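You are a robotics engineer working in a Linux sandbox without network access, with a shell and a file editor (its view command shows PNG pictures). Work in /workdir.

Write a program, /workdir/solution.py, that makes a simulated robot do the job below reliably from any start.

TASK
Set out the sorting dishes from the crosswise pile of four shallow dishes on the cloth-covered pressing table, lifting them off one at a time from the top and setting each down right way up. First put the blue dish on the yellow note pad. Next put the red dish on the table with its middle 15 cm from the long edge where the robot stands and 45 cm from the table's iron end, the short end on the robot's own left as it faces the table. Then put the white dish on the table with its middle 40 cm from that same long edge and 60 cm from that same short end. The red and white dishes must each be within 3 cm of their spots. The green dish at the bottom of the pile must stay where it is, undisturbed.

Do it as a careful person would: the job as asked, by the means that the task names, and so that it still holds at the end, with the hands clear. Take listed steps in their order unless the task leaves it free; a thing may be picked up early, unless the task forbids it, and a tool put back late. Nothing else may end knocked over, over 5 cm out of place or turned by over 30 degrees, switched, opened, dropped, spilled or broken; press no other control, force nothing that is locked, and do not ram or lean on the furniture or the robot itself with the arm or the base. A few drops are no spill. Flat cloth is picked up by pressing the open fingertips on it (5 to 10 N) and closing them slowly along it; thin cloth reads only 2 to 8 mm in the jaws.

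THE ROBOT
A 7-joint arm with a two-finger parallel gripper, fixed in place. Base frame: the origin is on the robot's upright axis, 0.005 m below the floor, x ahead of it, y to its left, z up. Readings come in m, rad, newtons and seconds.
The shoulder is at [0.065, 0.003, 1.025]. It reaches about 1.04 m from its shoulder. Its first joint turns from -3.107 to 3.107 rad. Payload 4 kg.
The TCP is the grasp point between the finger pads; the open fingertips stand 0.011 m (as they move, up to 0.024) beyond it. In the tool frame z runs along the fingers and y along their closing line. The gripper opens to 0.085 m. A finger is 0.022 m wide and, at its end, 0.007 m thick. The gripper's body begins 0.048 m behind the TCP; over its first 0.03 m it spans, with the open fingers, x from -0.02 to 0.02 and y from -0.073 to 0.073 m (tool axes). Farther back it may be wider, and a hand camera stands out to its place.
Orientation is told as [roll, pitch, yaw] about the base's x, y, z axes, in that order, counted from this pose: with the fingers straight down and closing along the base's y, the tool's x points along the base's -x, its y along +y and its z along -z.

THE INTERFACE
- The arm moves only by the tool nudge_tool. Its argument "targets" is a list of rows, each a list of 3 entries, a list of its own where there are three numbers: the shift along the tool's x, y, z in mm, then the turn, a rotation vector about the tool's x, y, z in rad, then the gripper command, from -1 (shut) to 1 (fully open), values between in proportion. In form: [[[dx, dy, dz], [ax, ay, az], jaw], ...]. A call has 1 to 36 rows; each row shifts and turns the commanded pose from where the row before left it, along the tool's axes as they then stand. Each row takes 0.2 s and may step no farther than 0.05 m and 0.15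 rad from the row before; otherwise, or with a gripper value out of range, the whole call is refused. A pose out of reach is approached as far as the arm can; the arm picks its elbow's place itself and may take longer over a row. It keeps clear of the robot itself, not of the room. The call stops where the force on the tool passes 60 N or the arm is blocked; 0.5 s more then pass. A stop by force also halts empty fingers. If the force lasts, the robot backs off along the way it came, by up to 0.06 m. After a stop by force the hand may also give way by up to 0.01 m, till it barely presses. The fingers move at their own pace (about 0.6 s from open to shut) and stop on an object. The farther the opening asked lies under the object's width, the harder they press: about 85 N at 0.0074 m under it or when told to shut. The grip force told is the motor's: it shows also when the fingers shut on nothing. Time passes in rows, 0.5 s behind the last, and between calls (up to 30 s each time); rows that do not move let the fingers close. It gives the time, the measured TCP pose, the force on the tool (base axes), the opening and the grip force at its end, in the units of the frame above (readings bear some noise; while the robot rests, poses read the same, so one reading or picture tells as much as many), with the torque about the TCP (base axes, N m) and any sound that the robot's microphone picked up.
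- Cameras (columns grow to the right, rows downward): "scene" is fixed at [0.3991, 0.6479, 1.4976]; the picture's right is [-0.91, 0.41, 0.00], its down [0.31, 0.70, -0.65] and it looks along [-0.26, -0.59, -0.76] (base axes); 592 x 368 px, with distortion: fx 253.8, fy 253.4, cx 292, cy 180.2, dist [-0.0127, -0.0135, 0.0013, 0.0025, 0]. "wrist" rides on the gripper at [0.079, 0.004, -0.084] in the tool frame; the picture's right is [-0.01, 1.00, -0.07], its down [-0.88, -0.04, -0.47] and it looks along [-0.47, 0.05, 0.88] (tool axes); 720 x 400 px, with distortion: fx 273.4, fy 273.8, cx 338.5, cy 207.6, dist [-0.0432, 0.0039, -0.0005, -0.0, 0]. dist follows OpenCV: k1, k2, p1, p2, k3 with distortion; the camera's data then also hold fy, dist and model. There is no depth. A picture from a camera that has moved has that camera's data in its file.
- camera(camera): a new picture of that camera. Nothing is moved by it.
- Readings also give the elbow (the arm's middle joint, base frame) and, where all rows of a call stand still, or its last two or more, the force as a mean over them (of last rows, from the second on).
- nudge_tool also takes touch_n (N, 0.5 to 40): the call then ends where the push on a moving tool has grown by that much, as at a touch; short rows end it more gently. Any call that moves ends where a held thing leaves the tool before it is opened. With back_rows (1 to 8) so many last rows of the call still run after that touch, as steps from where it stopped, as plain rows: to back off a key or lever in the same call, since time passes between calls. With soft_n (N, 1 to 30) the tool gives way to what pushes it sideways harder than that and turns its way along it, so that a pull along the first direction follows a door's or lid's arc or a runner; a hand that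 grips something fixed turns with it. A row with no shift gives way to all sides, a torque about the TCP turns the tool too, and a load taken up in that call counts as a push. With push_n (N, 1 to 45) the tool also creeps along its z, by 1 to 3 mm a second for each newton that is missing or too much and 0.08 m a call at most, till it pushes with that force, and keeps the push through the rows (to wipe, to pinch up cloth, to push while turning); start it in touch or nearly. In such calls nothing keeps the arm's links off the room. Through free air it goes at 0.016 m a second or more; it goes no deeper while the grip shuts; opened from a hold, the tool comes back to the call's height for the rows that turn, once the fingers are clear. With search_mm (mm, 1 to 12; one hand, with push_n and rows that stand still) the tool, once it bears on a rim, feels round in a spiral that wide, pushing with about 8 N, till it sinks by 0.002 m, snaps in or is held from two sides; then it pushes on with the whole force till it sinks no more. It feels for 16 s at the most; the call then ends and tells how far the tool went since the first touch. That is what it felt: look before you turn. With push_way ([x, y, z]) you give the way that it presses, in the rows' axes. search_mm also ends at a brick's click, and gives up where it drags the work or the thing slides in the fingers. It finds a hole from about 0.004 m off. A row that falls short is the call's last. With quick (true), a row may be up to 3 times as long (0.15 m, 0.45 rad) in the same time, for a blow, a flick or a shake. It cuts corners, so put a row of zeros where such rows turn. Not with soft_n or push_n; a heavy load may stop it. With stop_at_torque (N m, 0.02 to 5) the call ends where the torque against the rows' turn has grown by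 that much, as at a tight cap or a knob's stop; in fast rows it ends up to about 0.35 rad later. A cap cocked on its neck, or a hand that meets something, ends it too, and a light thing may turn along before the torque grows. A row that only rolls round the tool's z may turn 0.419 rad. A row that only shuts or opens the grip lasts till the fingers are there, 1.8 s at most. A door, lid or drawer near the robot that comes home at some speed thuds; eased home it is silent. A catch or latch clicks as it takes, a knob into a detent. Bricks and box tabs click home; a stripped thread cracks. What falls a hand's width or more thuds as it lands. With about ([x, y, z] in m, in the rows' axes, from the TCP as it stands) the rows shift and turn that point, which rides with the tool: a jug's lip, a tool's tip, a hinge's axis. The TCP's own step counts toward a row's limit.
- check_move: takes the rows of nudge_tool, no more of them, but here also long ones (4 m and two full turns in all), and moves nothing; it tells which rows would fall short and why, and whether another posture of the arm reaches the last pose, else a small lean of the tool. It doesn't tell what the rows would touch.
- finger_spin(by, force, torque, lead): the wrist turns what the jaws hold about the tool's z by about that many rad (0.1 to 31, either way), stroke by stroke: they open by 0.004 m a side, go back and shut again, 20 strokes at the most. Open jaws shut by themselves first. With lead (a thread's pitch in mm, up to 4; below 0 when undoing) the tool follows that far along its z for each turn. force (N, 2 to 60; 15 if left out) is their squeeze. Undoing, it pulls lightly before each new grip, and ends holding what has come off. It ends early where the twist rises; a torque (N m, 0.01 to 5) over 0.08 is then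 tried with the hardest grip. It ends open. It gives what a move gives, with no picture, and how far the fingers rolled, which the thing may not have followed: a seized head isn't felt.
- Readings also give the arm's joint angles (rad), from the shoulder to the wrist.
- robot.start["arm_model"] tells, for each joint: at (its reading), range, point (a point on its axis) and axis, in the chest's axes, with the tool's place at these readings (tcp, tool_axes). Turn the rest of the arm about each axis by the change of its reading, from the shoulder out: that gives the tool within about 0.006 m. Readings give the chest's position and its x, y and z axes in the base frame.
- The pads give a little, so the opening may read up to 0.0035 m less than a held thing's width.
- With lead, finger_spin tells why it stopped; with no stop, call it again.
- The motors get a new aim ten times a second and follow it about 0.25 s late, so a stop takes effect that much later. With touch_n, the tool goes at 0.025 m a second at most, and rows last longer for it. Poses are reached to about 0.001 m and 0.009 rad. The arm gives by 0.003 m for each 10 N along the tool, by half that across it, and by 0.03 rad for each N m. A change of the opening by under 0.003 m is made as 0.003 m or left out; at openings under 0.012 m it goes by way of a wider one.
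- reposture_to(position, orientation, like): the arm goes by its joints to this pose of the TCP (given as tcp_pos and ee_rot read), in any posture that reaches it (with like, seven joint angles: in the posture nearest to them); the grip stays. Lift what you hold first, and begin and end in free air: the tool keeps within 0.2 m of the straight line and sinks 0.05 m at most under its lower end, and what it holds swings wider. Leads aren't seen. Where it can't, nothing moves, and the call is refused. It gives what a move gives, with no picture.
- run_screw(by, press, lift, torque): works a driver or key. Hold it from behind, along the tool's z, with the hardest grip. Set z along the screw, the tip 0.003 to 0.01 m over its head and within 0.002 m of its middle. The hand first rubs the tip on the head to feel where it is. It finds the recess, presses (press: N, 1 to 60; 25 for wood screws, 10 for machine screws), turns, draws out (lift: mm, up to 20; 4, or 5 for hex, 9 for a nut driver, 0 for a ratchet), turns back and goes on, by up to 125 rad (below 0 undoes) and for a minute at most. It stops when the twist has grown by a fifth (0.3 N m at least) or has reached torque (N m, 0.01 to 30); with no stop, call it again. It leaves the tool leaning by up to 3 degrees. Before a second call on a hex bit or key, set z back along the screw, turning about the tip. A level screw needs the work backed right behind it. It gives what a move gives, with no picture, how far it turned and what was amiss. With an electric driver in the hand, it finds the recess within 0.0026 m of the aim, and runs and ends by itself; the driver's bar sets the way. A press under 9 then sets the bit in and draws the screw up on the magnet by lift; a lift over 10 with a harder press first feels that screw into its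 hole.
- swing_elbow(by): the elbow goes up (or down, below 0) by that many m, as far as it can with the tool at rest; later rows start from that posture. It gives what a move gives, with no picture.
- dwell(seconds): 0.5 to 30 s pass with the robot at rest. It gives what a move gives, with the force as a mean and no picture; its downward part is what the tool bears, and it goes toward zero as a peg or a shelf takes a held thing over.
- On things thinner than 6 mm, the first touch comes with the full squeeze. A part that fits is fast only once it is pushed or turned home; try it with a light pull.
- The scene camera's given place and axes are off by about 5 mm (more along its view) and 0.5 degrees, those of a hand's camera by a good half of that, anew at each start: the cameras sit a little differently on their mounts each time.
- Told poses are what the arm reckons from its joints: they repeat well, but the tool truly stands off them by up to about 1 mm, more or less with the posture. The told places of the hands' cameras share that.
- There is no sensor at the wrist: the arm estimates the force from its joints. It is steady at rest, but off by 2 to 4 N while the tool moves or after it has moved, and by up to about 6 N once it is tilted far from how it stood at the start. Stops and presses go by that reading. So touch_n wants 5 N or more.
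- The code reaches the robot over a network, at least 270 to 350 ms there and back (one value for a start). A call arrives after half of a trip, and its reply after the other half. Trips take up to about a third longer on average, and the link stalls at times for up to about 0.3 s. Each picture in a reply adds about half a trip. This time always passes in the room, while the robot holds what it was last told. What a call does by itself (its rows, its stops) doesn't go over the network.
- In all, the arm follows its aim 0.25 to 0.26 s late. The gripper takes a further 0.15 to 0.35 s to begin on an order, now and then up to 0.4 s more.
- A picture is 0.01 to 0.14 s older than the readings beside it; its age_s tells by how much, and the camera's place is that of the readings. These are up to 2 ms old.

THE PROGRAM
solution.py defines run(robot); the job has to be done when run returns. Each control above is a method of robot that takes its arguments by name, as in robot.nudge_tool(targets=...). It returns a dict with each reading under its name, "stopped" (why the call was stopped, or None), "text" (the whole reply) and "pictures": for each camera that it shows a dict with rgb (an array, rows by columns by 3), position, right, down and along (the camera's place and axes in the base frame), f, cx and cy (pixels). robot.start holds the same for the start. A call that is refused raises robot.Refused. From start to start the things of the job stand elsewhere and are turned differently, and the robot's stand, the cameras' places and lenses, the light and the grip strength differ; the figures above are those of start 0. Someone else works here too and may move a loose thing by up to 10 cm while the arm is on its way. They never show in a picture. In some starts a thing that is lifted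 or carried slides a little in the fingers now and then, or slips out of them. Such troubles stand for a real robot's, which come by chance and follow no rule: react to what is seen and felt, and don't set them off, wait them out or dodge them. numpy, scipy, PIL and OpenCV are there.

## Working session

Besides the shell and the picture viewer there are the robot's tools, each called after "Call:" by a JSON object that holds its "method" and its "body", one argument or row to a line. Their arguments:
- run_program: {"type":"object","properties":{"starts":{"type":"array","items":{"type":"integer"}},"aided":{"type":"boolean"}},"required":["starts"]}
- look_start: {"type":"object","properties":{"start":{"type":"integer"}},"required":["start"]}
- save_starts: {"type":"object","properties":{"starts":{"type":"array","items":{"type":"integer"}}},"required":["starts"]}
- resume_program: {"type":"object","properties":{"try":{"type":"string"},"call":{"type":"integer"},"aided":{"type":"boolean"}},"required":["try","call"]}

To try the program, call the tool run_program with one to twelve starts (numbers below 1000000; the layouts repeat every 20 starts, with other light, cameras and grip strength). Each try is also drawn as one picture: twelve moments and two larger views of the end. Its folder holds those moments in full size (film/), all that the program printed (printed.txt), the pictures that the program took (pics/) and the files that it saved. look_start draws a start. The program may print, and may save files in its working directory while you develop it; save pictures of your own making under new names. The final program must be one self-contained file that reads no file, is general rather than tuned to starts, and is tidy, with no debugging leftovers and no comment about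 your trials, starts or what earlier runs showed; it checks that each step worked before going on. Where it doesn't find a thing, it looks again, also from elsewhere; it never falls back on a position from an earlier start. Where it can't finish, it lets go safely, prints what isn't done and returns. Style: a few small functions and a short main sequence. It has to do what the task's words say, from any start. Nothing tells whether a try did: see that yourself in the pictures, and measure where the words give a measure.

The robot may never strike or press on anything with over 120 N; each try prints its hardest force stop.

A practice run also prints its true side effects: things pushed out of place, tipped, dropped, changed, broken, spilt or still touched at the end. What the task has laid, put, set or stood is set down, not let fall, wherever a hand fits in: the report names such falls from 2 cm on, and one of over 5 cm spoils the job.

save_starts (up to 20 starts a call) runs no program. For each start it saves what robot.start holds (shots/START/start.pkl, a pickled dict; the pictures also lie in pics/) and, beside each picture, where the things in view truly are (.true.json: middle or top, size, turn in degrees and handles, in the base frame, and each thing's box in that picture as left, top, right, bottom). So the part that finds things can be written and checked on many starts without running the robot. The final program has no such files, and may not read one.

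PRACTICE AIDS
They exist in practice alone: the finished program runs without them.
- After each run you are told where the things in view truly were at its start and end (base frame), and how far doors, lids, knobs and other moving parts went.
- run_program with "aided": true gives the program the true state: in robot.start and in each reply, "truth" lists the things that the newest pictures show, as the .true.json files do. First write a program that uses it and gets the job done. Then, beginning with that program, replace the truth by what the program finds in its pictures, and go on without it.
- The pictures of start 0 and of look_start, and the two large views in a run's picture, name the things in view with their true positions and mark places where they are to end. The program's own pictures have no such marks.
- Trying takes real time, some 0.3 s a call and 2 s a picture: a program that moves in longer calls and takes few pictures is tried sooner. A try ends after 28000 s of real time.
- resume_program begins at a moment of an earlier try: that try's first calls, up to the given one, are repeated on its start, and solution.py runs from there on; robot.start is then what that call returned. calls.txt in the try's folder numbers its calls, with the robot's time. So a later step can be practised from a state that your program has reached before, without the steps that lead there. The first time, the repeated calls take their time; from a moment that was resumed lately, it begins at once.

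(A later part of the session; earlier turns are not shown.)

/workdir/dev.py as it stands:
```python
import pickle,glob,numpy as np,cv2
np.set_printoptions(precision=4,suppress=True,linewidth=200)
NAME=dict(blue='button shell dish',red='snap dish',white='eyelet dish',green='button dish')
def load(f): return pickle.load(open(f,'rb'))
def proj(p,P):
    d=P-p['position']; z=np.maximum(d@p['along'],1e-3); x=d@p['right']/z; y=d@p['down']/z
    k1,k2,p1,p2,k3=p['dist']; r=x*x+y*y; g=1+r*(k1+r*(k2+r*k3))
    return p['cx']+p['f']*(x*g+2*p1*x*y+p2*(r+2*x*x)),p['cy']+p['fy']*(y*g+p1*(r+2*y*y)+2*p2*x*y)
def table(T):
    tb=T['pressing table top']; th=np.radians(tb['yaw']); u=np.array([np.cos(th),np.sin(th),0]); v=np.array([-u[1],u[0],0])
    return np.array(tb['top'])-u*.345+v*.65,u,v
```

View /workdir/runs/022_start109/film.png

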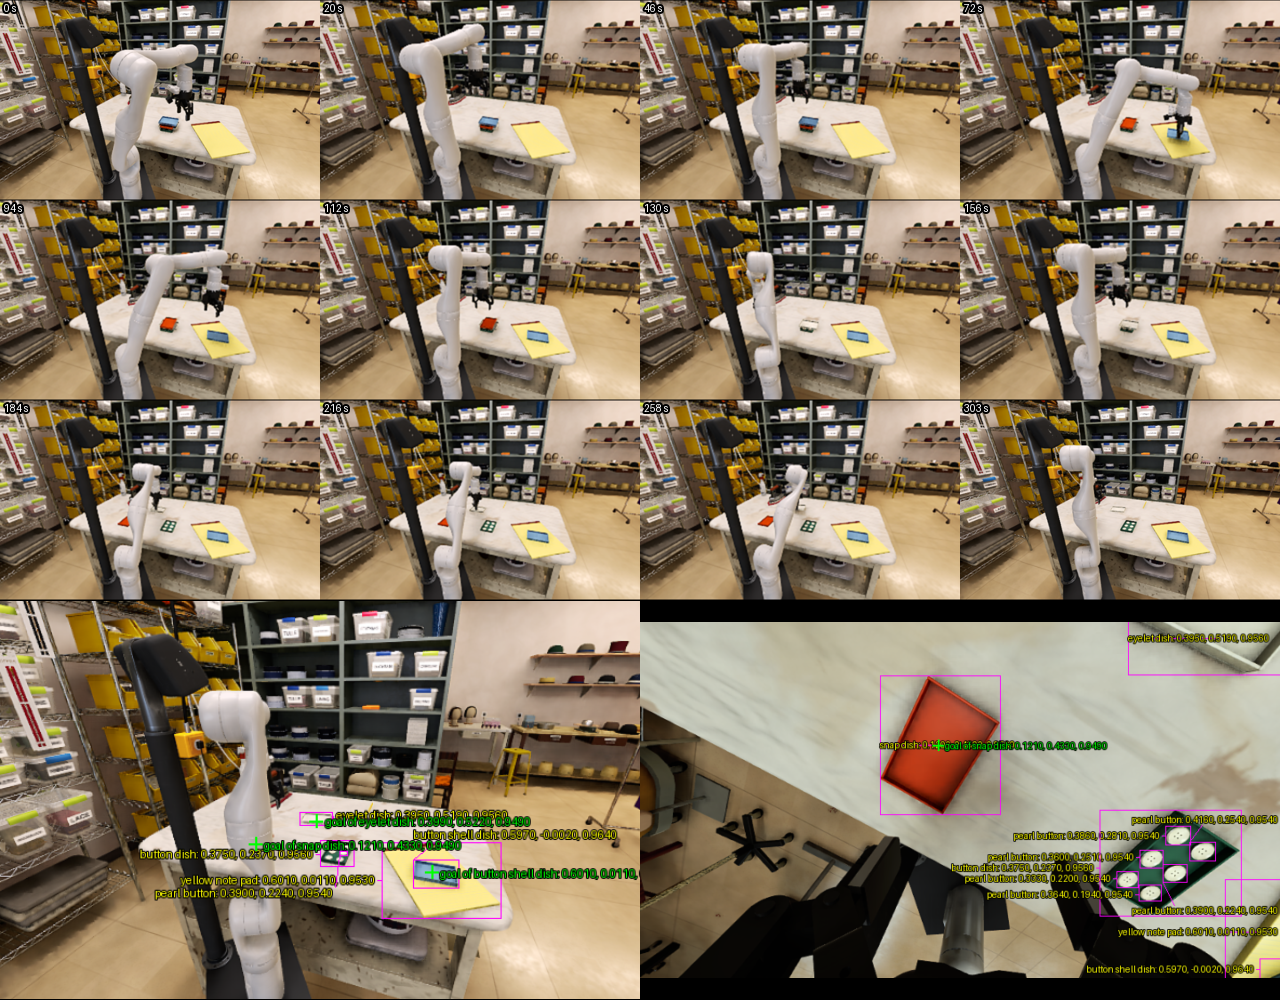

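```bash
cd /workdir && cmp core.py solution.py && wc -l solution.py && cat solution.py
```

```text
695 solution.py
"""Set out the blue, red and white sorting dishes from the pile on the pressing table.

The table's edges, the note pad and the dishes are measured with the wrist camera.
A dish is wider than the jaws, so it is pinched by one wall and set down by touch.
"""
from dataclasses import dataclass

import cv2
import numpy as np
from scipy.optimize import least_squares
from scipy.spatial.transform import Rotation
from scipy.stats import siegelslopes

ORDER = ("blue", "red", "white")
SPOTS = {"red": (0.15, 0.45), "white": (0.40, 0.60)}  # from the near edge, from the iron end
SPOT_TOLERANCE = 0.014
ATTEMPTS = 14  # for each dish

DISH_SIZE = np.array([0.125, 0.087])  # rough sizes, where the measuring begins
PAD_SIZE = np.array([0.275, 0.208])
DISH_HEIGHT, DISH_DEPTH = 0.014, 0.011
PILE_HEIGHT = 4 * DISH_HEIGHT
PAD_HEIGHT = 0.008
EDGE_ROUNDING = 0.01  # the padded top's outline lies this far under its face
LEVEL = 0.06  # a dish that leans less than this lies flat

FULL_OPENING, PINCH_OPENING = 0.085, 0.026
THINNEST_WALL, THICKEST_WALL = 0.0012, 0.008  # as the shut fingers read it
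FREE_AIR = 0.15  # over the table
TIP_OPEN, TIP_PINCH = 0.011, 0.0235  # fingertips beyond the TCP
PEEL = 0.045  # the closing fingers tip a dish up by this angle, so that it frees the one below
TOUCH_N = 6
UP = np.array([0.0, 0.0, 1.0])
FINGERS_DOWN = np.diag([-1.0, 1.0, -1.0])
SIDES = np.array([[1.0, 0.0], [0.0, 1.0], [-1.0, 0.0], [0.0, -1.0]])


class Trouble(Exception):
    """The job cannot go on."""


# ---------------------------------------------------------------- geometry

def wrap(angle):
    return (angle + np.pi) % (2 * np.pi) - np.pi


def heading(angle):
    return np.array([np.cos(angle), np.sin(angle), 0.0])


def bearing(vector):
    return np.arctan2(vector[1], vector[0])


def apart(a, b):
    """Distance as seen from above."""
    return np.linalg.norm((a - b)[..., :2], axis=-1)


def at_height(point, z):
    return np.array([point[0], point[1], z])


def turned(yaw, pitch=0.0, roll=0.0):
    return Rotation.from_euler("xyz", [roll, pitch, yaw]).as_matrix()


def grid(origin, angle, along, across):
    """Level points; columns run in the direction `angle`, rows to the left of it."""
    return (origin + along[None, :, None] * heading(angle)
            + across[:, None, None] * heading(angle + np.pi / 2))


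@dataclass
class Rect:
    """A dish's rim or the pad's sheet; the axes' columns are length, width and up."""
    centre: np.ndarray
    axes: np.ndarray
    size: np.ndarray

    def world(self, xy):
        return self.centre + xy @ self.axes[:, :2].T

    def local(self, points):
        return (points - self.centre) @ self.axes[:, :2]

    def overhang(self, other):
        """How far the corners stand out over another rectangle."""
        corners = self.world((SIDES + np.roll(SIDES, 1, axis=0)) * self.size / 2)
        return np.max(np.abs(other.local(corners)) - other.size / 2)

    @property
    def flat(self):
        return self.axes[2, 2] > np.cos(LEVEL)


# ---------------------------------------------------------------- seeing

class View:
    """A picture, with its colours told relative to the cloth's white."""

    def __init__(self, picture, hand=None):
        self.picture, self.hand = picture, hand
        self.eye = np.array(picture["position"])
        self.axes = np.column_stack([picture[k] for k in ("right", "down", "along")])
        rgb = np.asarray(picture["rgb"], np.float32) + 4
        palest = rgb.min(axis=2)
        self.rgb = rgb / np.median(rgb[palest >= np.percentile(palest, 82)], axis=0)

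    def sample(self, points):
        """Colours at a 2-D array of points; NaN where the picture does not show them."""
        pic = self.picture
        x, y, z = np.moveaxis((points - self.eye) @ self.axes, -1, 0)
        x, y = x / np.maximum(z, 0.01), y / np.maximum(z, 0.01)
        k1, k2, p1, p2, k3 = pic.get("dist", np.zeros(5))
        r2 = x * x + y * y
        gain = 1 + r2 * (k1 + r2 * (k2 + r2 * k3))
        col = pic["cx"] + pic["f"] * (x * gain + 2 * p1 * x * y + p2 * (r2 + 2 * x * x))
        row = pic["cy"] + pic.get("fy", pic["f"]) * (y * gain + 2 * p2 * x * y + p1 * (r2 + 2 * y * y))
        rgb = cv2.remap(self.rgb, np.float32(col), np.float32(row), cv2.INTER_LINEAR)
        rows, cols = self.rgb.shape[:2]
        shown = (z > 0.01) & (r2 < 4) & (col > 1) & (col < cols - 2) & (row > 1) & (row < rows - 2)
        if self.hand:
            shown &= ~self.behind_fingers(points)
        rgb[~shown] = np.nan
        return rgb

    def behind_fingers(self, points):
        tcp, axes, opening = self.hand
        eye, rays = (self.eye - tcp) @ axes, (points - self.eye) @ axes
        hit = eye + rays * (0.012 - eye[0]) / np.minimum(rays[..., :1], -1e-6)
        tip = np.interp(opening, [PINCH_OPENING, FULL_OPENING], [TIP_PINCH, TIP_OPEN])
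        back = tip + 0.005 - hit[..., 2]
        aside = np.abs(np.abs(hit[..., 1]) - opening / 2 - 0.005)
        return (back > 0) & ((aside < 0.014 + 0.6 * back) | (back > 0.05))


def likeness(rgb, colour):
    """How surely pixels have that colour, from 0 to 1."""
    def ramp(value, low, high):
        return np.clip((value - low) / (high - low), 0, 1)

    r, g, b = np.moveaxis(rgb, -1, 0)
    if colour == "blue":
        return ramp(b / r, 1.12, 1.35) * ramp(b / g, 0.98, 1.08) * ramp(b, 0.15, 0.3)
    if colour == "red":
        return ramp(r / g, 1.3, 1.7) * ramp(r, 0.12, 0.25)
    if colour == "yellow":
        return ramp(np.minimum(r, g) - b, 0.08, 0.3) * ramp(g / r, 0.8, 0.92) * ramp(g, 0.45, 0.75)
    return ramp(rgb.min(axis=-1) / rgb.max(axis=-1), 0.7, 0.8) * ramp(b, 0.3, 0.45)


def tone(rgb, colour):
    """Brightness of what has that colour. White differs from the cloth by shading alone."""
    return rgb.max(axis=-1) * (1 if colour == "white" else likeness(rgb, colour))


def find_patch(view, colour, centre, radius):
    """The middle of a patch of that colour, roughly as large as a dish, or None."""
    steps = np.arange(-radius, radius, DISH_SIZE[1] / 18)
    points = grid(centre, 0, steps, steps)
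    share = cv2.GaussianBlur(np.nan_to_num(likeness(view.sample(points), colour)), None, 5)
    share[apart(points, centre) > radius] = 0
    return points[np.unravel_index(share.argmax(), share.shape)] if share.max() > 0.45 else None


def search_rect(view, colour, centre, radius, size):
    """The level rectangle of about that size that best fits in colour and outline."""
    pixel = size[0] / 64
    steps = np.arange(-radius - size[0] / 2, radius + size[0] / 2, pixel)
    length, width = np.round(size / pixel).astype(int)

    def pair_of_sides(image, span, gap):
        image = cv2.blur(image, (1, int(0.75 * span)))
        ridge = image - (np.roll(image, 2, 1) + np.roll(image, -2, 1)) / 2
        ridge = cv2.dilate(np.clip(ridge, 0.002, 0.25), np.ones((1, 9)))
        return np.roll(ridge, gap // 2, 1) * np.roll(ridge, -(gap // 2), 1)

    best, found = 0.03, None
    for yaw in np.radians(np.arange(0, 180, 4)):
        points = grid(centre, yaw, steps, steps)
        rgb = view.sample(points)
        image = np.nan_to_num(tone(rgb, colour), nan=float(colour == "white"))
        alike = np.nan_to_num(likeness(rgb, colour))
        if colour == "yellow":  # glare and a dish leave holes in the pad's colour
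            alike = cv2.morphologyEx(alike, cv2.MORPH_CLOSE, np.ones((35, 35)))
        inside = cv2.blur(alike, (length - 10, width - 10))
        outline = pair_of_sides(image, width, length) * pair_of_sides(image.T, length, width).T
        score = cv2.blur(outline ** 0.25 * inside ** 3, (7, 7)) * (apart(points, centre) < radius)
        if score.max() > best:
            best = score.max()
            found = Rect(points[np.unravel_index(score.argmax(), score.shape)], turned(yaw), size)
    return found


def outline_marks(view, colour, rect, reach):
    """Rows of (eye, point, side) where the outline shows within `reach` of the rectangle's,
    and the number of its stretches that are in view."""
    pixel = rect.size[0] / 250
    offsets = np.arange(-round(reach / pixel) - 5, round(reach / pixel) + 6) * pixel
    spread = np.linspace(-0.9, 0.9, 40)[:, None]
    marks, in_view = [], 0
    for side, tangent in zip(SIDES, np.roll(SIDES, 1, axis=0)):
        line = (side + spread * tangent) * rect.size / 2
        points = rect.world(line[:, None] + offsets[:, None] * side)
        profiles = tone(view.sample(points), colour).reshape(5, 8, -1).mean(axis=1)
        for profile, places in zip(profiles, points.reshape(5, 8, -1, 3).mean(axis=1)):
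            ridge = profile[5:-5] - (profile[:-10] + profile[10:]) / 2
            in_view += np.isfinite(ridge).all()
            if ridge.max() > 0.025:
                marks.append([*view.eye, *places[5 + ridge.argmax()], *side])
    return marks, in_view


def fit_rect(views, colour, guess, size_play, height_play, lean_play):
    """Refine a rectangle in space from its outline in the views; None if it is not there.
    The plays tell how far off the guess may be."""
    def changed(by):
        axes = Rotation.from_rotvec(by[3:6]).as_matrix() @ guess.axes
        return Rect(guess.centre + by[:3], axes, guess.size + by[6:])

    def misses(rect):
        eyes, rays, sides = marks[:, :3], marks[:, 3:6] - marks[:, :3], marks[:, 6:]
        normal = rect.axes[:, 2]
        hits = eyes + rays * ((rect.centre - eyes) @ normal / (rays @ normal))[:, None]
        return ((rect.local(hits) * sides).sum(axis=1) - np.abs(sides) @ rect.size / 2) / noise

    def residuals(by):
        return np.r_[np.arcsinh(misses(changed(by))), by / play]

    noise = guess.size[0] / 250
    play = np.array([0.05, 0.05, height_play, lean_play, lean_play, 0.3, size_play, size_play])
    change = np.zeros(8)
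    for reach in guess.size[0] * np.array([0.1, 0.06, 0.04, 0.025]):
        found = [outline_marks(view, colour, changed(change), reach) for view in views]
        marks = np.array([mark for view_marks, _ in found for mark in view_marks])
        if len(marks) < 7 * len(views):
            return None
        change = least_squares(residuals, change, x_scale=play).x
    agreeing = np.sum(np.abs(misses(changed(change))) < 3)
    return changed(change) if agreeing >= 0.7 * sum(count for _, count in found) else None


def find_height(views, centre):
    """The height at which two views show the same pattern: that of the table's top."""
    def pattern(view, z):
        image = np.log(view.sample(grid(at_height(centre, z), 0, steps, steps))[..., 2])
        detail = np.nan_to_num(cv2.GaussianBlur(image, (3, 3), 0.8) - cv2.GaussianBlur(image, (9, 9), 3))
        return detail / np.sqrt(cv2.blur(detail ** 2, (9, 9)) + 1e-4)

    def best_of(heights):
        match = [np.mean(pattern(views[0], z) * pattern(views[1], z)) for z in heights]
        return heights[np.argmax(match)]

    steps = np.arange(-0.45, 0.45, 0.005)
    rough = best_of(centre[2] + np.arange(-0.2, 0.1, 0.006))
    return best_of(rough + np.arange(-0.006, 0.006, 0.001))


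def find_edge(view, origin, angles, offsets, span):
    """The table's straight edge, as (a point on it, the angle that leads onto the cloth), or None.
    It is sought at `offsets` from the origin along each of `angles`, over `span` sideways."""
    def cloth_begins(angle, along, gap):
        blue = view.sample(grid(origin, angle, along, span))[..., 2]
        cloth = likeness(view.sample(grid(origin, angle, along[gap:-gap] + 0.03, span)), "white")
        return np.nan_to_num(np.log(blue[:, 2 * gap:] / blue[:, :-2 * gap]) * cloth)

    votes = np.array([np.clip(cloth_begins(angle, offsets, 2), -0.5, 0.5).sum(axis=0) for angle in angles])
    i, j = np.unravel_index(votes.argmax(), votes.shape)
    angle, fine = angles[i], offsets[j + 2] + np.arange(-0.035, 0.035, 0.001)
    rises = cloth_begins(angle, fine, 3)
    clear = rises.max(axis=1) > 0.15
    if clear.sum() < 25:
        return None
    sideways, depth = span[clear], fine[3 + rises.argmax(axis=1)][clear]
    line = tuple(siegelslopes(depth, sideways))
    straight = np.abs(np.polyval(line, sideways) - depth) < 0.006
    if straight.sum() < max(25, 0.6 * clear.sum()):
        return None
    slope, offset = np.polyfit(sideways[straight], depth[straight], 1)
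    return origin + offset * heading(angle), angle - np.arctan(slope)


# ---------------------------------------------------------------- moving

class Arm:
    """The robot's controls, in the base frame."""

    def __init__(self, robot):
        self.robot, self.opening = robot, FULL_OPENING
        self.update(robot.start)
        model, camera = robot.start["arm_model"], robot.start["pictures"]["wrist"]
        chain = np.array([model["point"][1], model["point"][3], model["point"][5], model["tcp"]])
        self.links = np.linalg.norm(np.diff(chain, axis=0), axis=1)
        self.limits = np.array(model["range"])
        self.shoulder = robot.start["chest position"] + at_height(model["point"][0], chain[0, 2])
        self.lens = (camera["position"] - self.tcp) @ self.axes
        self.lens_dip = np.arcsin(-camera["along"] @ self.axes[:, 0])

    def update(self, reply, aim=None):
        """Take in a reply. The next rows start from `aim` if the tool got there."""
        self.tcp, self.width = np.array(reply["tcp_pos"]), reply["width"]
        self.axes = turned(*reply["ee_rot"][::-1]) @ FINGERS_DOWN
        arrived = (aim is not None and not reply["stopped"] and np.linalg.norm(aim[0] - self.tcp) < 0.005
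                   and np.abs(aim[1] - self.axes).max() < 0.04)
        self.aim = aim if arrived else (self.tcp, self.axes)
        return arrived

    @property
    def holding(self):
        return self.opening == 0 and self.width > THINNEST_WALL

    def angles(self, tcp, axes):
        """Yaw, pitch and roll, with the yaw in the one turn that the last joint can make."""
        roll, pitch, yaw = Rotation.from_matrix(axes @ FINGERS_DOWN).as_euler("xyz")
        middle = bearing(tcp - self.shoulder) - np.pi
        return np.array([middle + wrap(yaw - middle), pitch, roll])

    def within_reach(self, tcp, axes):
        """That place, drawn toward the robot as far as is needed to reach it."""
        wrist = tcp - self.links[2] * axes[:, 2] - self.shoulder
        most = np.sqrt(max((0.992 * self.links[:2].sum()) ** 2 - wrist[2] ** 2, 0))
        return tcp - max(np.hypot(*wrist[:2]) - most, 0) * heading(bearing(wrist))

    def posture(self, tcp, axes):
        """Joint angles with the elbow up for that pose, and whether the arm has them at ease."""
        upper, fore, hand = self.links
        wrist = tcp - hand * axes[:, 2] - self.shoulder
        swing, stretch = bearing(wrist), np.linalg.norm(wrist)
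        elbow = np.arccos(np.clip((stretch ** 2 - upper ** 2 - fore ** 2) / (2 * upper * fore), -1, 1))
        lift = np.arccos(wrist[2] / stretch) - bearing(upper * heading(0) + fore * heading(elbow))
        bend = np.pi - np.arcsin(axes[:, 2] @ heading(swing)) - lift - elbow
< truncated lines 336-385 >
...True
        outward = bearing(self.tcp - self.shoulder)
        hand = turned(outward - np.pi, 0.2) @ FINGERS_DOWN
        stretched = at_height(self.shoulder + 0.56 * heading(outward), self.tcp[2])
        self.reposture(self.within_reach(stretched, hand), hand)
        return self.reposture(tcp, axes) or self.glide(tcp, axes, step=0.03)

    def view(self):
        reply = self.robot.camera(camera="wrist")
        self.width = reply.get("width", self.width)
        return View(reply["pictures"]["wrist"], (self.tcp, self.axes, self.width))

    def look(self, point, height):
        """A view of the point from about that far above it, clear of the fingers."""
        outward = bearing(point - self.shoulder)
        for lean in np.arange(-0.35, 0.4, 0.05):
            axes = turned(outward - np.pi, self.lens_dip + lean) @ FINGERS_DOWN
            tcp = point + height * (UP - np.tan(lean + 0.2) * heading(outward)) - axes @ self.lens
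            if self.posture(tcp, axes)[1]:
                break
        self.travel(tcp, axes)
        return self.view()

    def look_twice(self, point, height):
        """Two views of the point, from its left and from its right."""
        aside = 0.05 * heading(bearing(point - self.shoulder) + np.pi / 2)
        return [self.look(point + way * aside, height) for way in (1, -1)]


# ---------------------------------------------------------------- finding the things

@dataclass
class Table:
    """What has been measured of the table and the things on it."""
    corner: np.ndarray  # where the near edge meets the iron end, at the top's height
    facing: float  # the direction from the near edge onto the table
    pile: np.ndarray
    dish_size: np.ndarray
    pad: Rect = None
    felt_offset: float = None  # heights as felt, less heights as seen

    def point(self, from_edge, from_end):
        return self.corner + from_edge * heading(self.facing) + from_end * heading(self.facing - np.pi / 2)

    def above(self, point):
        """The place in free air over that point."""
        return at_height(point, max(point[2], self.corner[2] + FREE_AIR))

    def goal(self, colour):
        """Where the middle of that dish's foot belongs."""
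        return self.point(*SPOTS[colour]) if colour in SPOTS else self.pad.centre

    def seat(self, colour):
        """Where the middle of that dish's foot is while it lies on the pile."""
        return at_height(self.pile, self.corner[2] + DISH_HEIGHT * (len(ORDER) - ORDER.index(colour)))


def find_pile(arm):
    """The top dish of the pile, and the table's height."""
    around = at_height(arm.shoulder, arm.tcp[2] - 0.17)
    pictures = arm.robot.start["pictures"].values()
    hints = [find_patch(View(picture), "blue", around, 0.75) for picture in pictures]
    bearings = [bearing(hint - around) for hint in hints if hint is not None]
    for angle in bearings + [0.0, 0.6, 1.2, -0.6, -1.2]:
        views = [arm.look(arm.shoulder + 0.47 * heading(angle + aside), 0.39) for aside in (-0.4, 0.1)]
        height = find_height(views, around + 0.5 * heading(angle))
        patch = find_patch(views[1], "blue", at_height(around, height + PILE_HEIGHT), 0.75)
        top = None if patch is None else see_dish(arm, "blue", patch, DISH_SIZE, 0.01)
        if top:
            under_pile = top.centre[2] - PILE_HEIGHT
            return top, under_pile if abs(under_pile - height) < 0.022 else height
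    raise Trouble("the pile of dishes was not found")


def find_near_edge(arm, pile):
    """The long edge between the robot and the pile."""
    origin, toward = at_height(arm.shoulder, pile[2] - EDGE_ROUNDING), bearing(pile - arm.shoulder)
    for distance, aside in ((0.3, 0.05), (0.26, -0.15), (0.38, 0.2)):
        view = arm.look(origin + distance * heading(toward + aside), 0.38)
        edge = find_edge(view, origin, toward + np.arange(-1, 1, 0.03),
                         np.arange(0.08, apart(pile, origin), 0.005), np.arange(-0.5, 0.5, 0.01))
        if edge:
            return edge
    raise Trouble("the near edge of the table was not found")


def find_corner(arm, pile, edge_point, facing):
    """Look left along the near edge until two views agree on where the table ends."""
    inward, left = heading(facing), heading(facing + np.pi / 2)
    start = edge_point + ((pile - edge_point) @ left) * left
    ends = []
    for count, guess in enumerate((0.65, 0.8, 0.5, 0.95, 0.35, 0.72, 0.58)):
        stand = ends[-1] - 0.02 * count if ends else guess
        view = arm.look(start + stand * left + (0.21 - 0.04 * (count % 2)) * inward, 0.37)
        end = find_edge(view, start + 0.25 * inward, [facing - np.pi / 2],
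                        np.arange(-stand - 0.4, -0.15, 0.005), np.arange(-0.17, 0.17, 0.005))
        if end and abs(wrap(end[1] - facing + np.pi / 2)) < 0.1:
            ends.append((end[0] - start) @ left)
            if any(abs(ends[-1] - earlier) < 0.012 for earlier in ends[:-1]):
                return at_height(start + ends[-1] * left, pile[2])
    raise Trouble("the iron end of the table was not found")


def find_pad(arm, table):
    """Seek the pad where it was last seen, then all along the table.
    Two views must agree on it, as they do not on anything yellow that is off the table."""
    places = [(table.point(0.27, from_end) + PAD_HEIGHT * UP, 0.25) for from_end in (1.05, 0.85, 1.2, 0.6)]
    for place, radius in ([(table.pad.centre, 0.13)] if table.pad else []) + places:
        views = arm.look_twice(place, 0.38)
        for view in views:
            guess = search_rect(view, "yellow", place, radius, PAD_SIZE)
            pad, again = (guess and fit_rect([each], "yellow", guess, 0.02, 1e-4, 1e-4) for each in views)
            if pad and again and apart(pad.centre, again.centre) < 0.012:
                return pad
    raise Trouble("the yellow note pad was not found")


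def measure_table(arm):
    top, height = find_pile(arm)
    pile = at_height(top.centre, height)
    edge_point, facing = find_near_edge(arm, pile)
    table = Table(find_corner(arm, pile, edge_point, facing), facing, pile, top.size)
    table.pad = find_pad(arm, table)
    return table


def see_dish(arm, colour, near, size, size_play):
    """Measure a dish's rim from two close views; None if it is not about there."""
    views = arm.look_twice(near, 0.24)
    for view in views[::-1]:
        for drop in (0, 0.025, -0.025):
            guess = search_rect(view, colour, near - drop * UP, 0.16, size)
            dish = guess and fit_rect(views, colour, guess, size_play, 0.03, 0.1)
            if dish and dish.flat:
                level = Rect(dish.centre, turned(bearing(dish.axes[:, 0])), size)
                dish = fit_rect(views, colour, level, size_play, 0.03, 1e-4)
            if dish and np.abs(dish.size - size).max() < 0.004 + 1.5 * size_play:
                return dish
    return None


def find_dish(arm, table, colour, near):
    """Measure a dish; where it is not at `near`, seek it from higher up."""
    dish = see_dish(arm, colour, near, table.dish_size, 0.002)
    for place in (near, table.seat(colour), table.goal(colour), table.point(0.3, 0.7)):
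        if dish is None:
            place = at_height(place, table.corner[2] + 2 * DISH_HEIGHT)
            guess = search_rect(arm.look(place, 0.36), colour, place, 0.35, table.dish_size)
            dish = guess and see_dish(arm, colour, guess.centre, table.dish_size, 0.002)
    if dish is None:
        raise Trouble(f"the {colour} dish was not found")
    return dish


# ---------------------------------------------------------------- handling the dishes

def pinch_pose(dish, side):
    """The tool astride the middle of that wall, with its inner fingertip on the dish's floor."""
    normal, inward = dish.axes[:, 2], -dish.axes[:, :2] @ side
    tcp = dish.world(side * dish.size / 2) + (TIP_PINCH - DISH_DEPTH) * normal
    return tcp, np.column_stack([np.cross(normal, inward), inward, -normal])


def choose_wall(arm, table, colour, dish, misses):
    """Best is a long wall on the robot's side that leaves the outer finger and the camera
    clear of the table and the pile. After a miss, the next best has its turn."""
    def cost(side):
        tcp, axes = pinch_pose(dish, side)
        joints, at_ease = arm.posture(tcp, axes)
        tip, lens = tcp + axes @ [0, -0.02, TIP_PINCH], tcp + axes @ arm.lens
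        in_pile = min(table.seat(colour)[2] - tip[2], 0.1 - apart(tip, table.pile))
        in_table = table.corner[2] - min(tip[2], lens[2] - 0.06)
        beyond_reach = apart(tcp, arm.within_reach(tcp, axes))
        return (10 * (not at_ease) + 300 * max(in_pile, in_table, beyond_reach) + abs(side[0])
                + 0.5 * (joints[1] < 0) + apart(tcp, arm.shoulder))

    best, second = sorted(SIDES, key=cost)[:2]
    return second if misses % 2 and cost(second) < 4 else best


def let_go(arm, table):
    """Open the fingers a little, draw them out of the dish, and rise clear of everything."""
    arm.grip(PINCH_OPENING)
    arm.glide(arm.aim[0] - 0.03 * arm.axes[:, 2], step=0.015)
    arm.opening = FULL_OPENING
    arm.glide(table.above(arm.tcp), step=0.025)


def line_up(arm, table, colour, dish, side):
    """Bring the fingers over that wall. Gives the dish as seen from there, or None if it has gone."""
    tcp, axes = pinch_pose(dish, side)
    over_wall = tcp + (table.felt_offset or 0) * UP + 0.035 * dish.axes[:, 2]
    if not arm.travel(table.above(over_wall), axes):
        return None
    arm.opening = PINCH_OPENING
    return fit_rect([arm.view()], colour, dish, 0.001, 0.001, 0.002) if arm.glide(over_wall) else None


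def pick_up(arm, table, dish, side):
    """Feel for the dish's floor, pinch that wall and lift it; True if the dish is held."""
    seen, axes = pinch_pose(dish, side)
    normal, floor = dish.axes[:, 2], seen + (table.felt_offset or 0) * UP
    doubt = 0.016 if table.felt_offset is None else 0.004
    if not arm.glide(floor + 0.018 * normal, axes, step=0.01):
        return False
    touched = arm.feel(floor - doubt * dish.flat * normal)
    early = (arm.tcp - floor) @ normal
    if early > max(doubt, 0.007):
        return False
    floor = floor + early * normal
    arm.glide(floor + 0.0015 * normal, axes @ turned(0, 0, -PEEL))
    arm.grip(0)
    if not arm.holding or arm.width > THICKEST_WALL:
        return False
    if touched and table.felt_offset is None:
        table.felt_offset = floor[2] - seen[2]
    arm.glide(arm.aim[0] + 0.016 * UP, step=0.006)
    return arm.holding


def carry(arm, table, colour, lever):
    """Bring the held dish level over its goal, low above the table but clear of the pile.
    `lever` is how far its middle is from the fingers. For a far goal it is turned outward."""
    hang = TIP_PINCH + DISH_HEIGHT - DISH_DEPTH + (table.felt_offset or 0)
    middle = table.goal(colour) + (hang + 0.025) * UP
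    axes = level = turned(bearing(arm.axes[:, 1]) - np.pi / 2) @ FINGERS_DOWN
    outward = bearing(middle - arm.shoulder)
    if apart(middle - lever * level[:, 1], arm.shoulder) > 0.6 or level[:, 0] @ heading(outward) < -0.8:
        axes = turned(outward - np.pi / 2) @ FINGERS_DOWN
    path = np.linspace(arm.aim[0], middle - lever * axes[:, 1], 30)
    past_pile = np.maximum(apart(path, table.pile) - 0.15 - lever, 0)
    path[:, 2] = np.maximum(middle[2], table.seat(colour)[2] + hang + 0.017 - 0.8 * past_pile)
    if path[0, 2] > arm.tcp[2] + 0.005 or arm.axes[2, 2] > -np.cos(LEVEL):
        raised = at_height(path[0], max(path[0, 2], arm.tcp[2]))
        if arm.glide(raised, step=0.01):
            arm.glide(raised, level)
    if arm.holding and arm.glide(path[1:], axes):
        return
    if arm.holding and arm.glide(table.above(arm.tcp)) and arm.travel(table.above(path[-1]), axes):
        arm.glide(path[-1])


def set_down(arm, table):
    """Lower a held dish until it bears on something; False if it still hangs in the air.
    A touch well over the table is tried twice."""
    lowest = at_height(arm.aim[0], table.corner[2] + (table.felt_offset or 0) + TIP_PINCH - 0.012)
    touched = arm.holding and arm.feel(lowest)
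    if touched and arm.holding and arm.tcp[2] > lowest[2] + 0.028:
        arm.glide(arm.tcp + 0.003 * UP)
        touched = arm.feel(lowest)
    return touched or not arm.holding


def give_up(arm, table):
    """Set a held dish down on the last spot, which is free until the end, and let go."""
    if arm.holding:
        arm.glide(table.above(arm.tcp))
        carry(arm, table, ORDER[-1], table.dish_size[1] / 2)
    if set_down(arm, table):
        let_go(arm, table)


def in_place(arm, table, colour, dish):
    """Whether the dish lies flat at its spot, or wholly on the pad as that lies now."""
    if colour in SPOTS:
        there = apart(dish.centre, table.goal(colour)) < SPOT_TOLERANCE
    else:
        table.pad = find_pad(arm, table)
        there = dish.overhang(table.pad) < 0.003
    return there and dish.flat and abs(dish.centre[2] - DISH_HEIGHT - table.goal(colour)[2]) < 0.012


def set_out(arm, table, colour, near):
    """Move a dish, whose foot is about at `near`, until it has been set down and is seen in its place."""
    misses, slipped = 0, False
    for _ in range(ATTEMPTS):
        dish = find_dish(arm, table, colour, near + DISH_HEIGHT * UP)
        near = dish.centre - DISH_HEIGHT * UP
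        if dish.flat and abs(near[2] - table.seat(colour)[2]) < DISH_HEIGHT / 3:
            table.pile = at_height(near, table.corner[2])
        elif not slipped and in_place(arm, table, colour, dish):
            return
        side = choose_wall(arm, table, colour, dish, misses)
        dish = line_up(arm, table, colour, dish, side)
        if dish and pick_up(arm, table, dish, side):
            lever = np.abs(side) @ dish.size / 2
            carry(arm, table, colour, lever)
            if not set_down(arm, table):
                raise Trouble(f"nothing bore the {colour} dish at its place")
            near = at_height(arm.tcp + lever * arm.axes[:, 1], table.goal(colour)[2])
            misses, slipped = 0, not arm.holding
        else:
            misses += 1
        let_go(arm, table)
    raise Trouble(f"the {colour} dish could not be brought to its place")


def run(robot):
    arm, table, done = Arm(robot), None, []
    try:
        table = measure_table(arm)
        for colour in ORDER:
            set_out(arm, table, colour, table.seat(colour))
            done.append(colour)
        for colour in ORDER[:-1]:  # see that the earlier ones are still in place
            done.remove(colour)
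            set_out(arm, table, colour, table.goal(colour))
            done.append(colour)
        print("The blue, red and white dishes are in their places.")
    except (Trouble, robot.Refused) as trouble:
        if arm.opening < FULL_OPENING:
            give_up(arm, table)
        print(f"Stopped: {trouble}. Not done: {', '.join(c for c in ORDER if c not in done)}.")
```

```bash
cd /workdir && cat goals.py && ls runs | tail -15
```

```text
import json,glob,numpy as np
from dev import table
G={}
for i in range(20):
    f=glob.glob(f'/workdir/shots/{i}/pics/*scene*.true.json')[0]
    T=json.load(open(f)); T=T['things'] if isinstance(T,dict) else T; T={t['name']:t for t in T}
    o,u,v=table(T); G[i]=dict(red=(o+.15*u-.45*v)[:2],white=(o+.4*u-.6*v)[:2],T=T)
if __name__=='__main__':
    import sys
    from core import Rect,turned
    for line in sys.stdin:
        s,bx,by,byaw,rx,ry,wx,wy,gx,gy=map(float,line.split()); g=G[int(s)%20]; T=g['T']; p=T['yellow note pad']; d=T['button shell dish']
        B=Rect(np.array([bx,by,0])/1000,turned(np.radians(byaw)),np.array(d['size'][:2])); P=Rect(np.array(p['centre']),turned(np.radians(p['yaw'])),np.array(p['size'][:2]))
        print(int(s),'blue inside pad by %.0f mm, red off %.0f, white off %.0f, green moved %.0f'%(-1000*B.overhang(P),np.hypot(*([rx,ry]-1000*g['red'])),np.hypot(*([wx,wy]-1000*g['white'])),np.hypot(*([gx,gy]-1000*np.array(d['centre'][:2])))))
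020_start62
020_start64
020_start70
021_start28
021_start90
022_start100
022_start101
022_start102
022_start103
022_start104
022_start105
022_start106
022_start107
022_start108
022_start109
```

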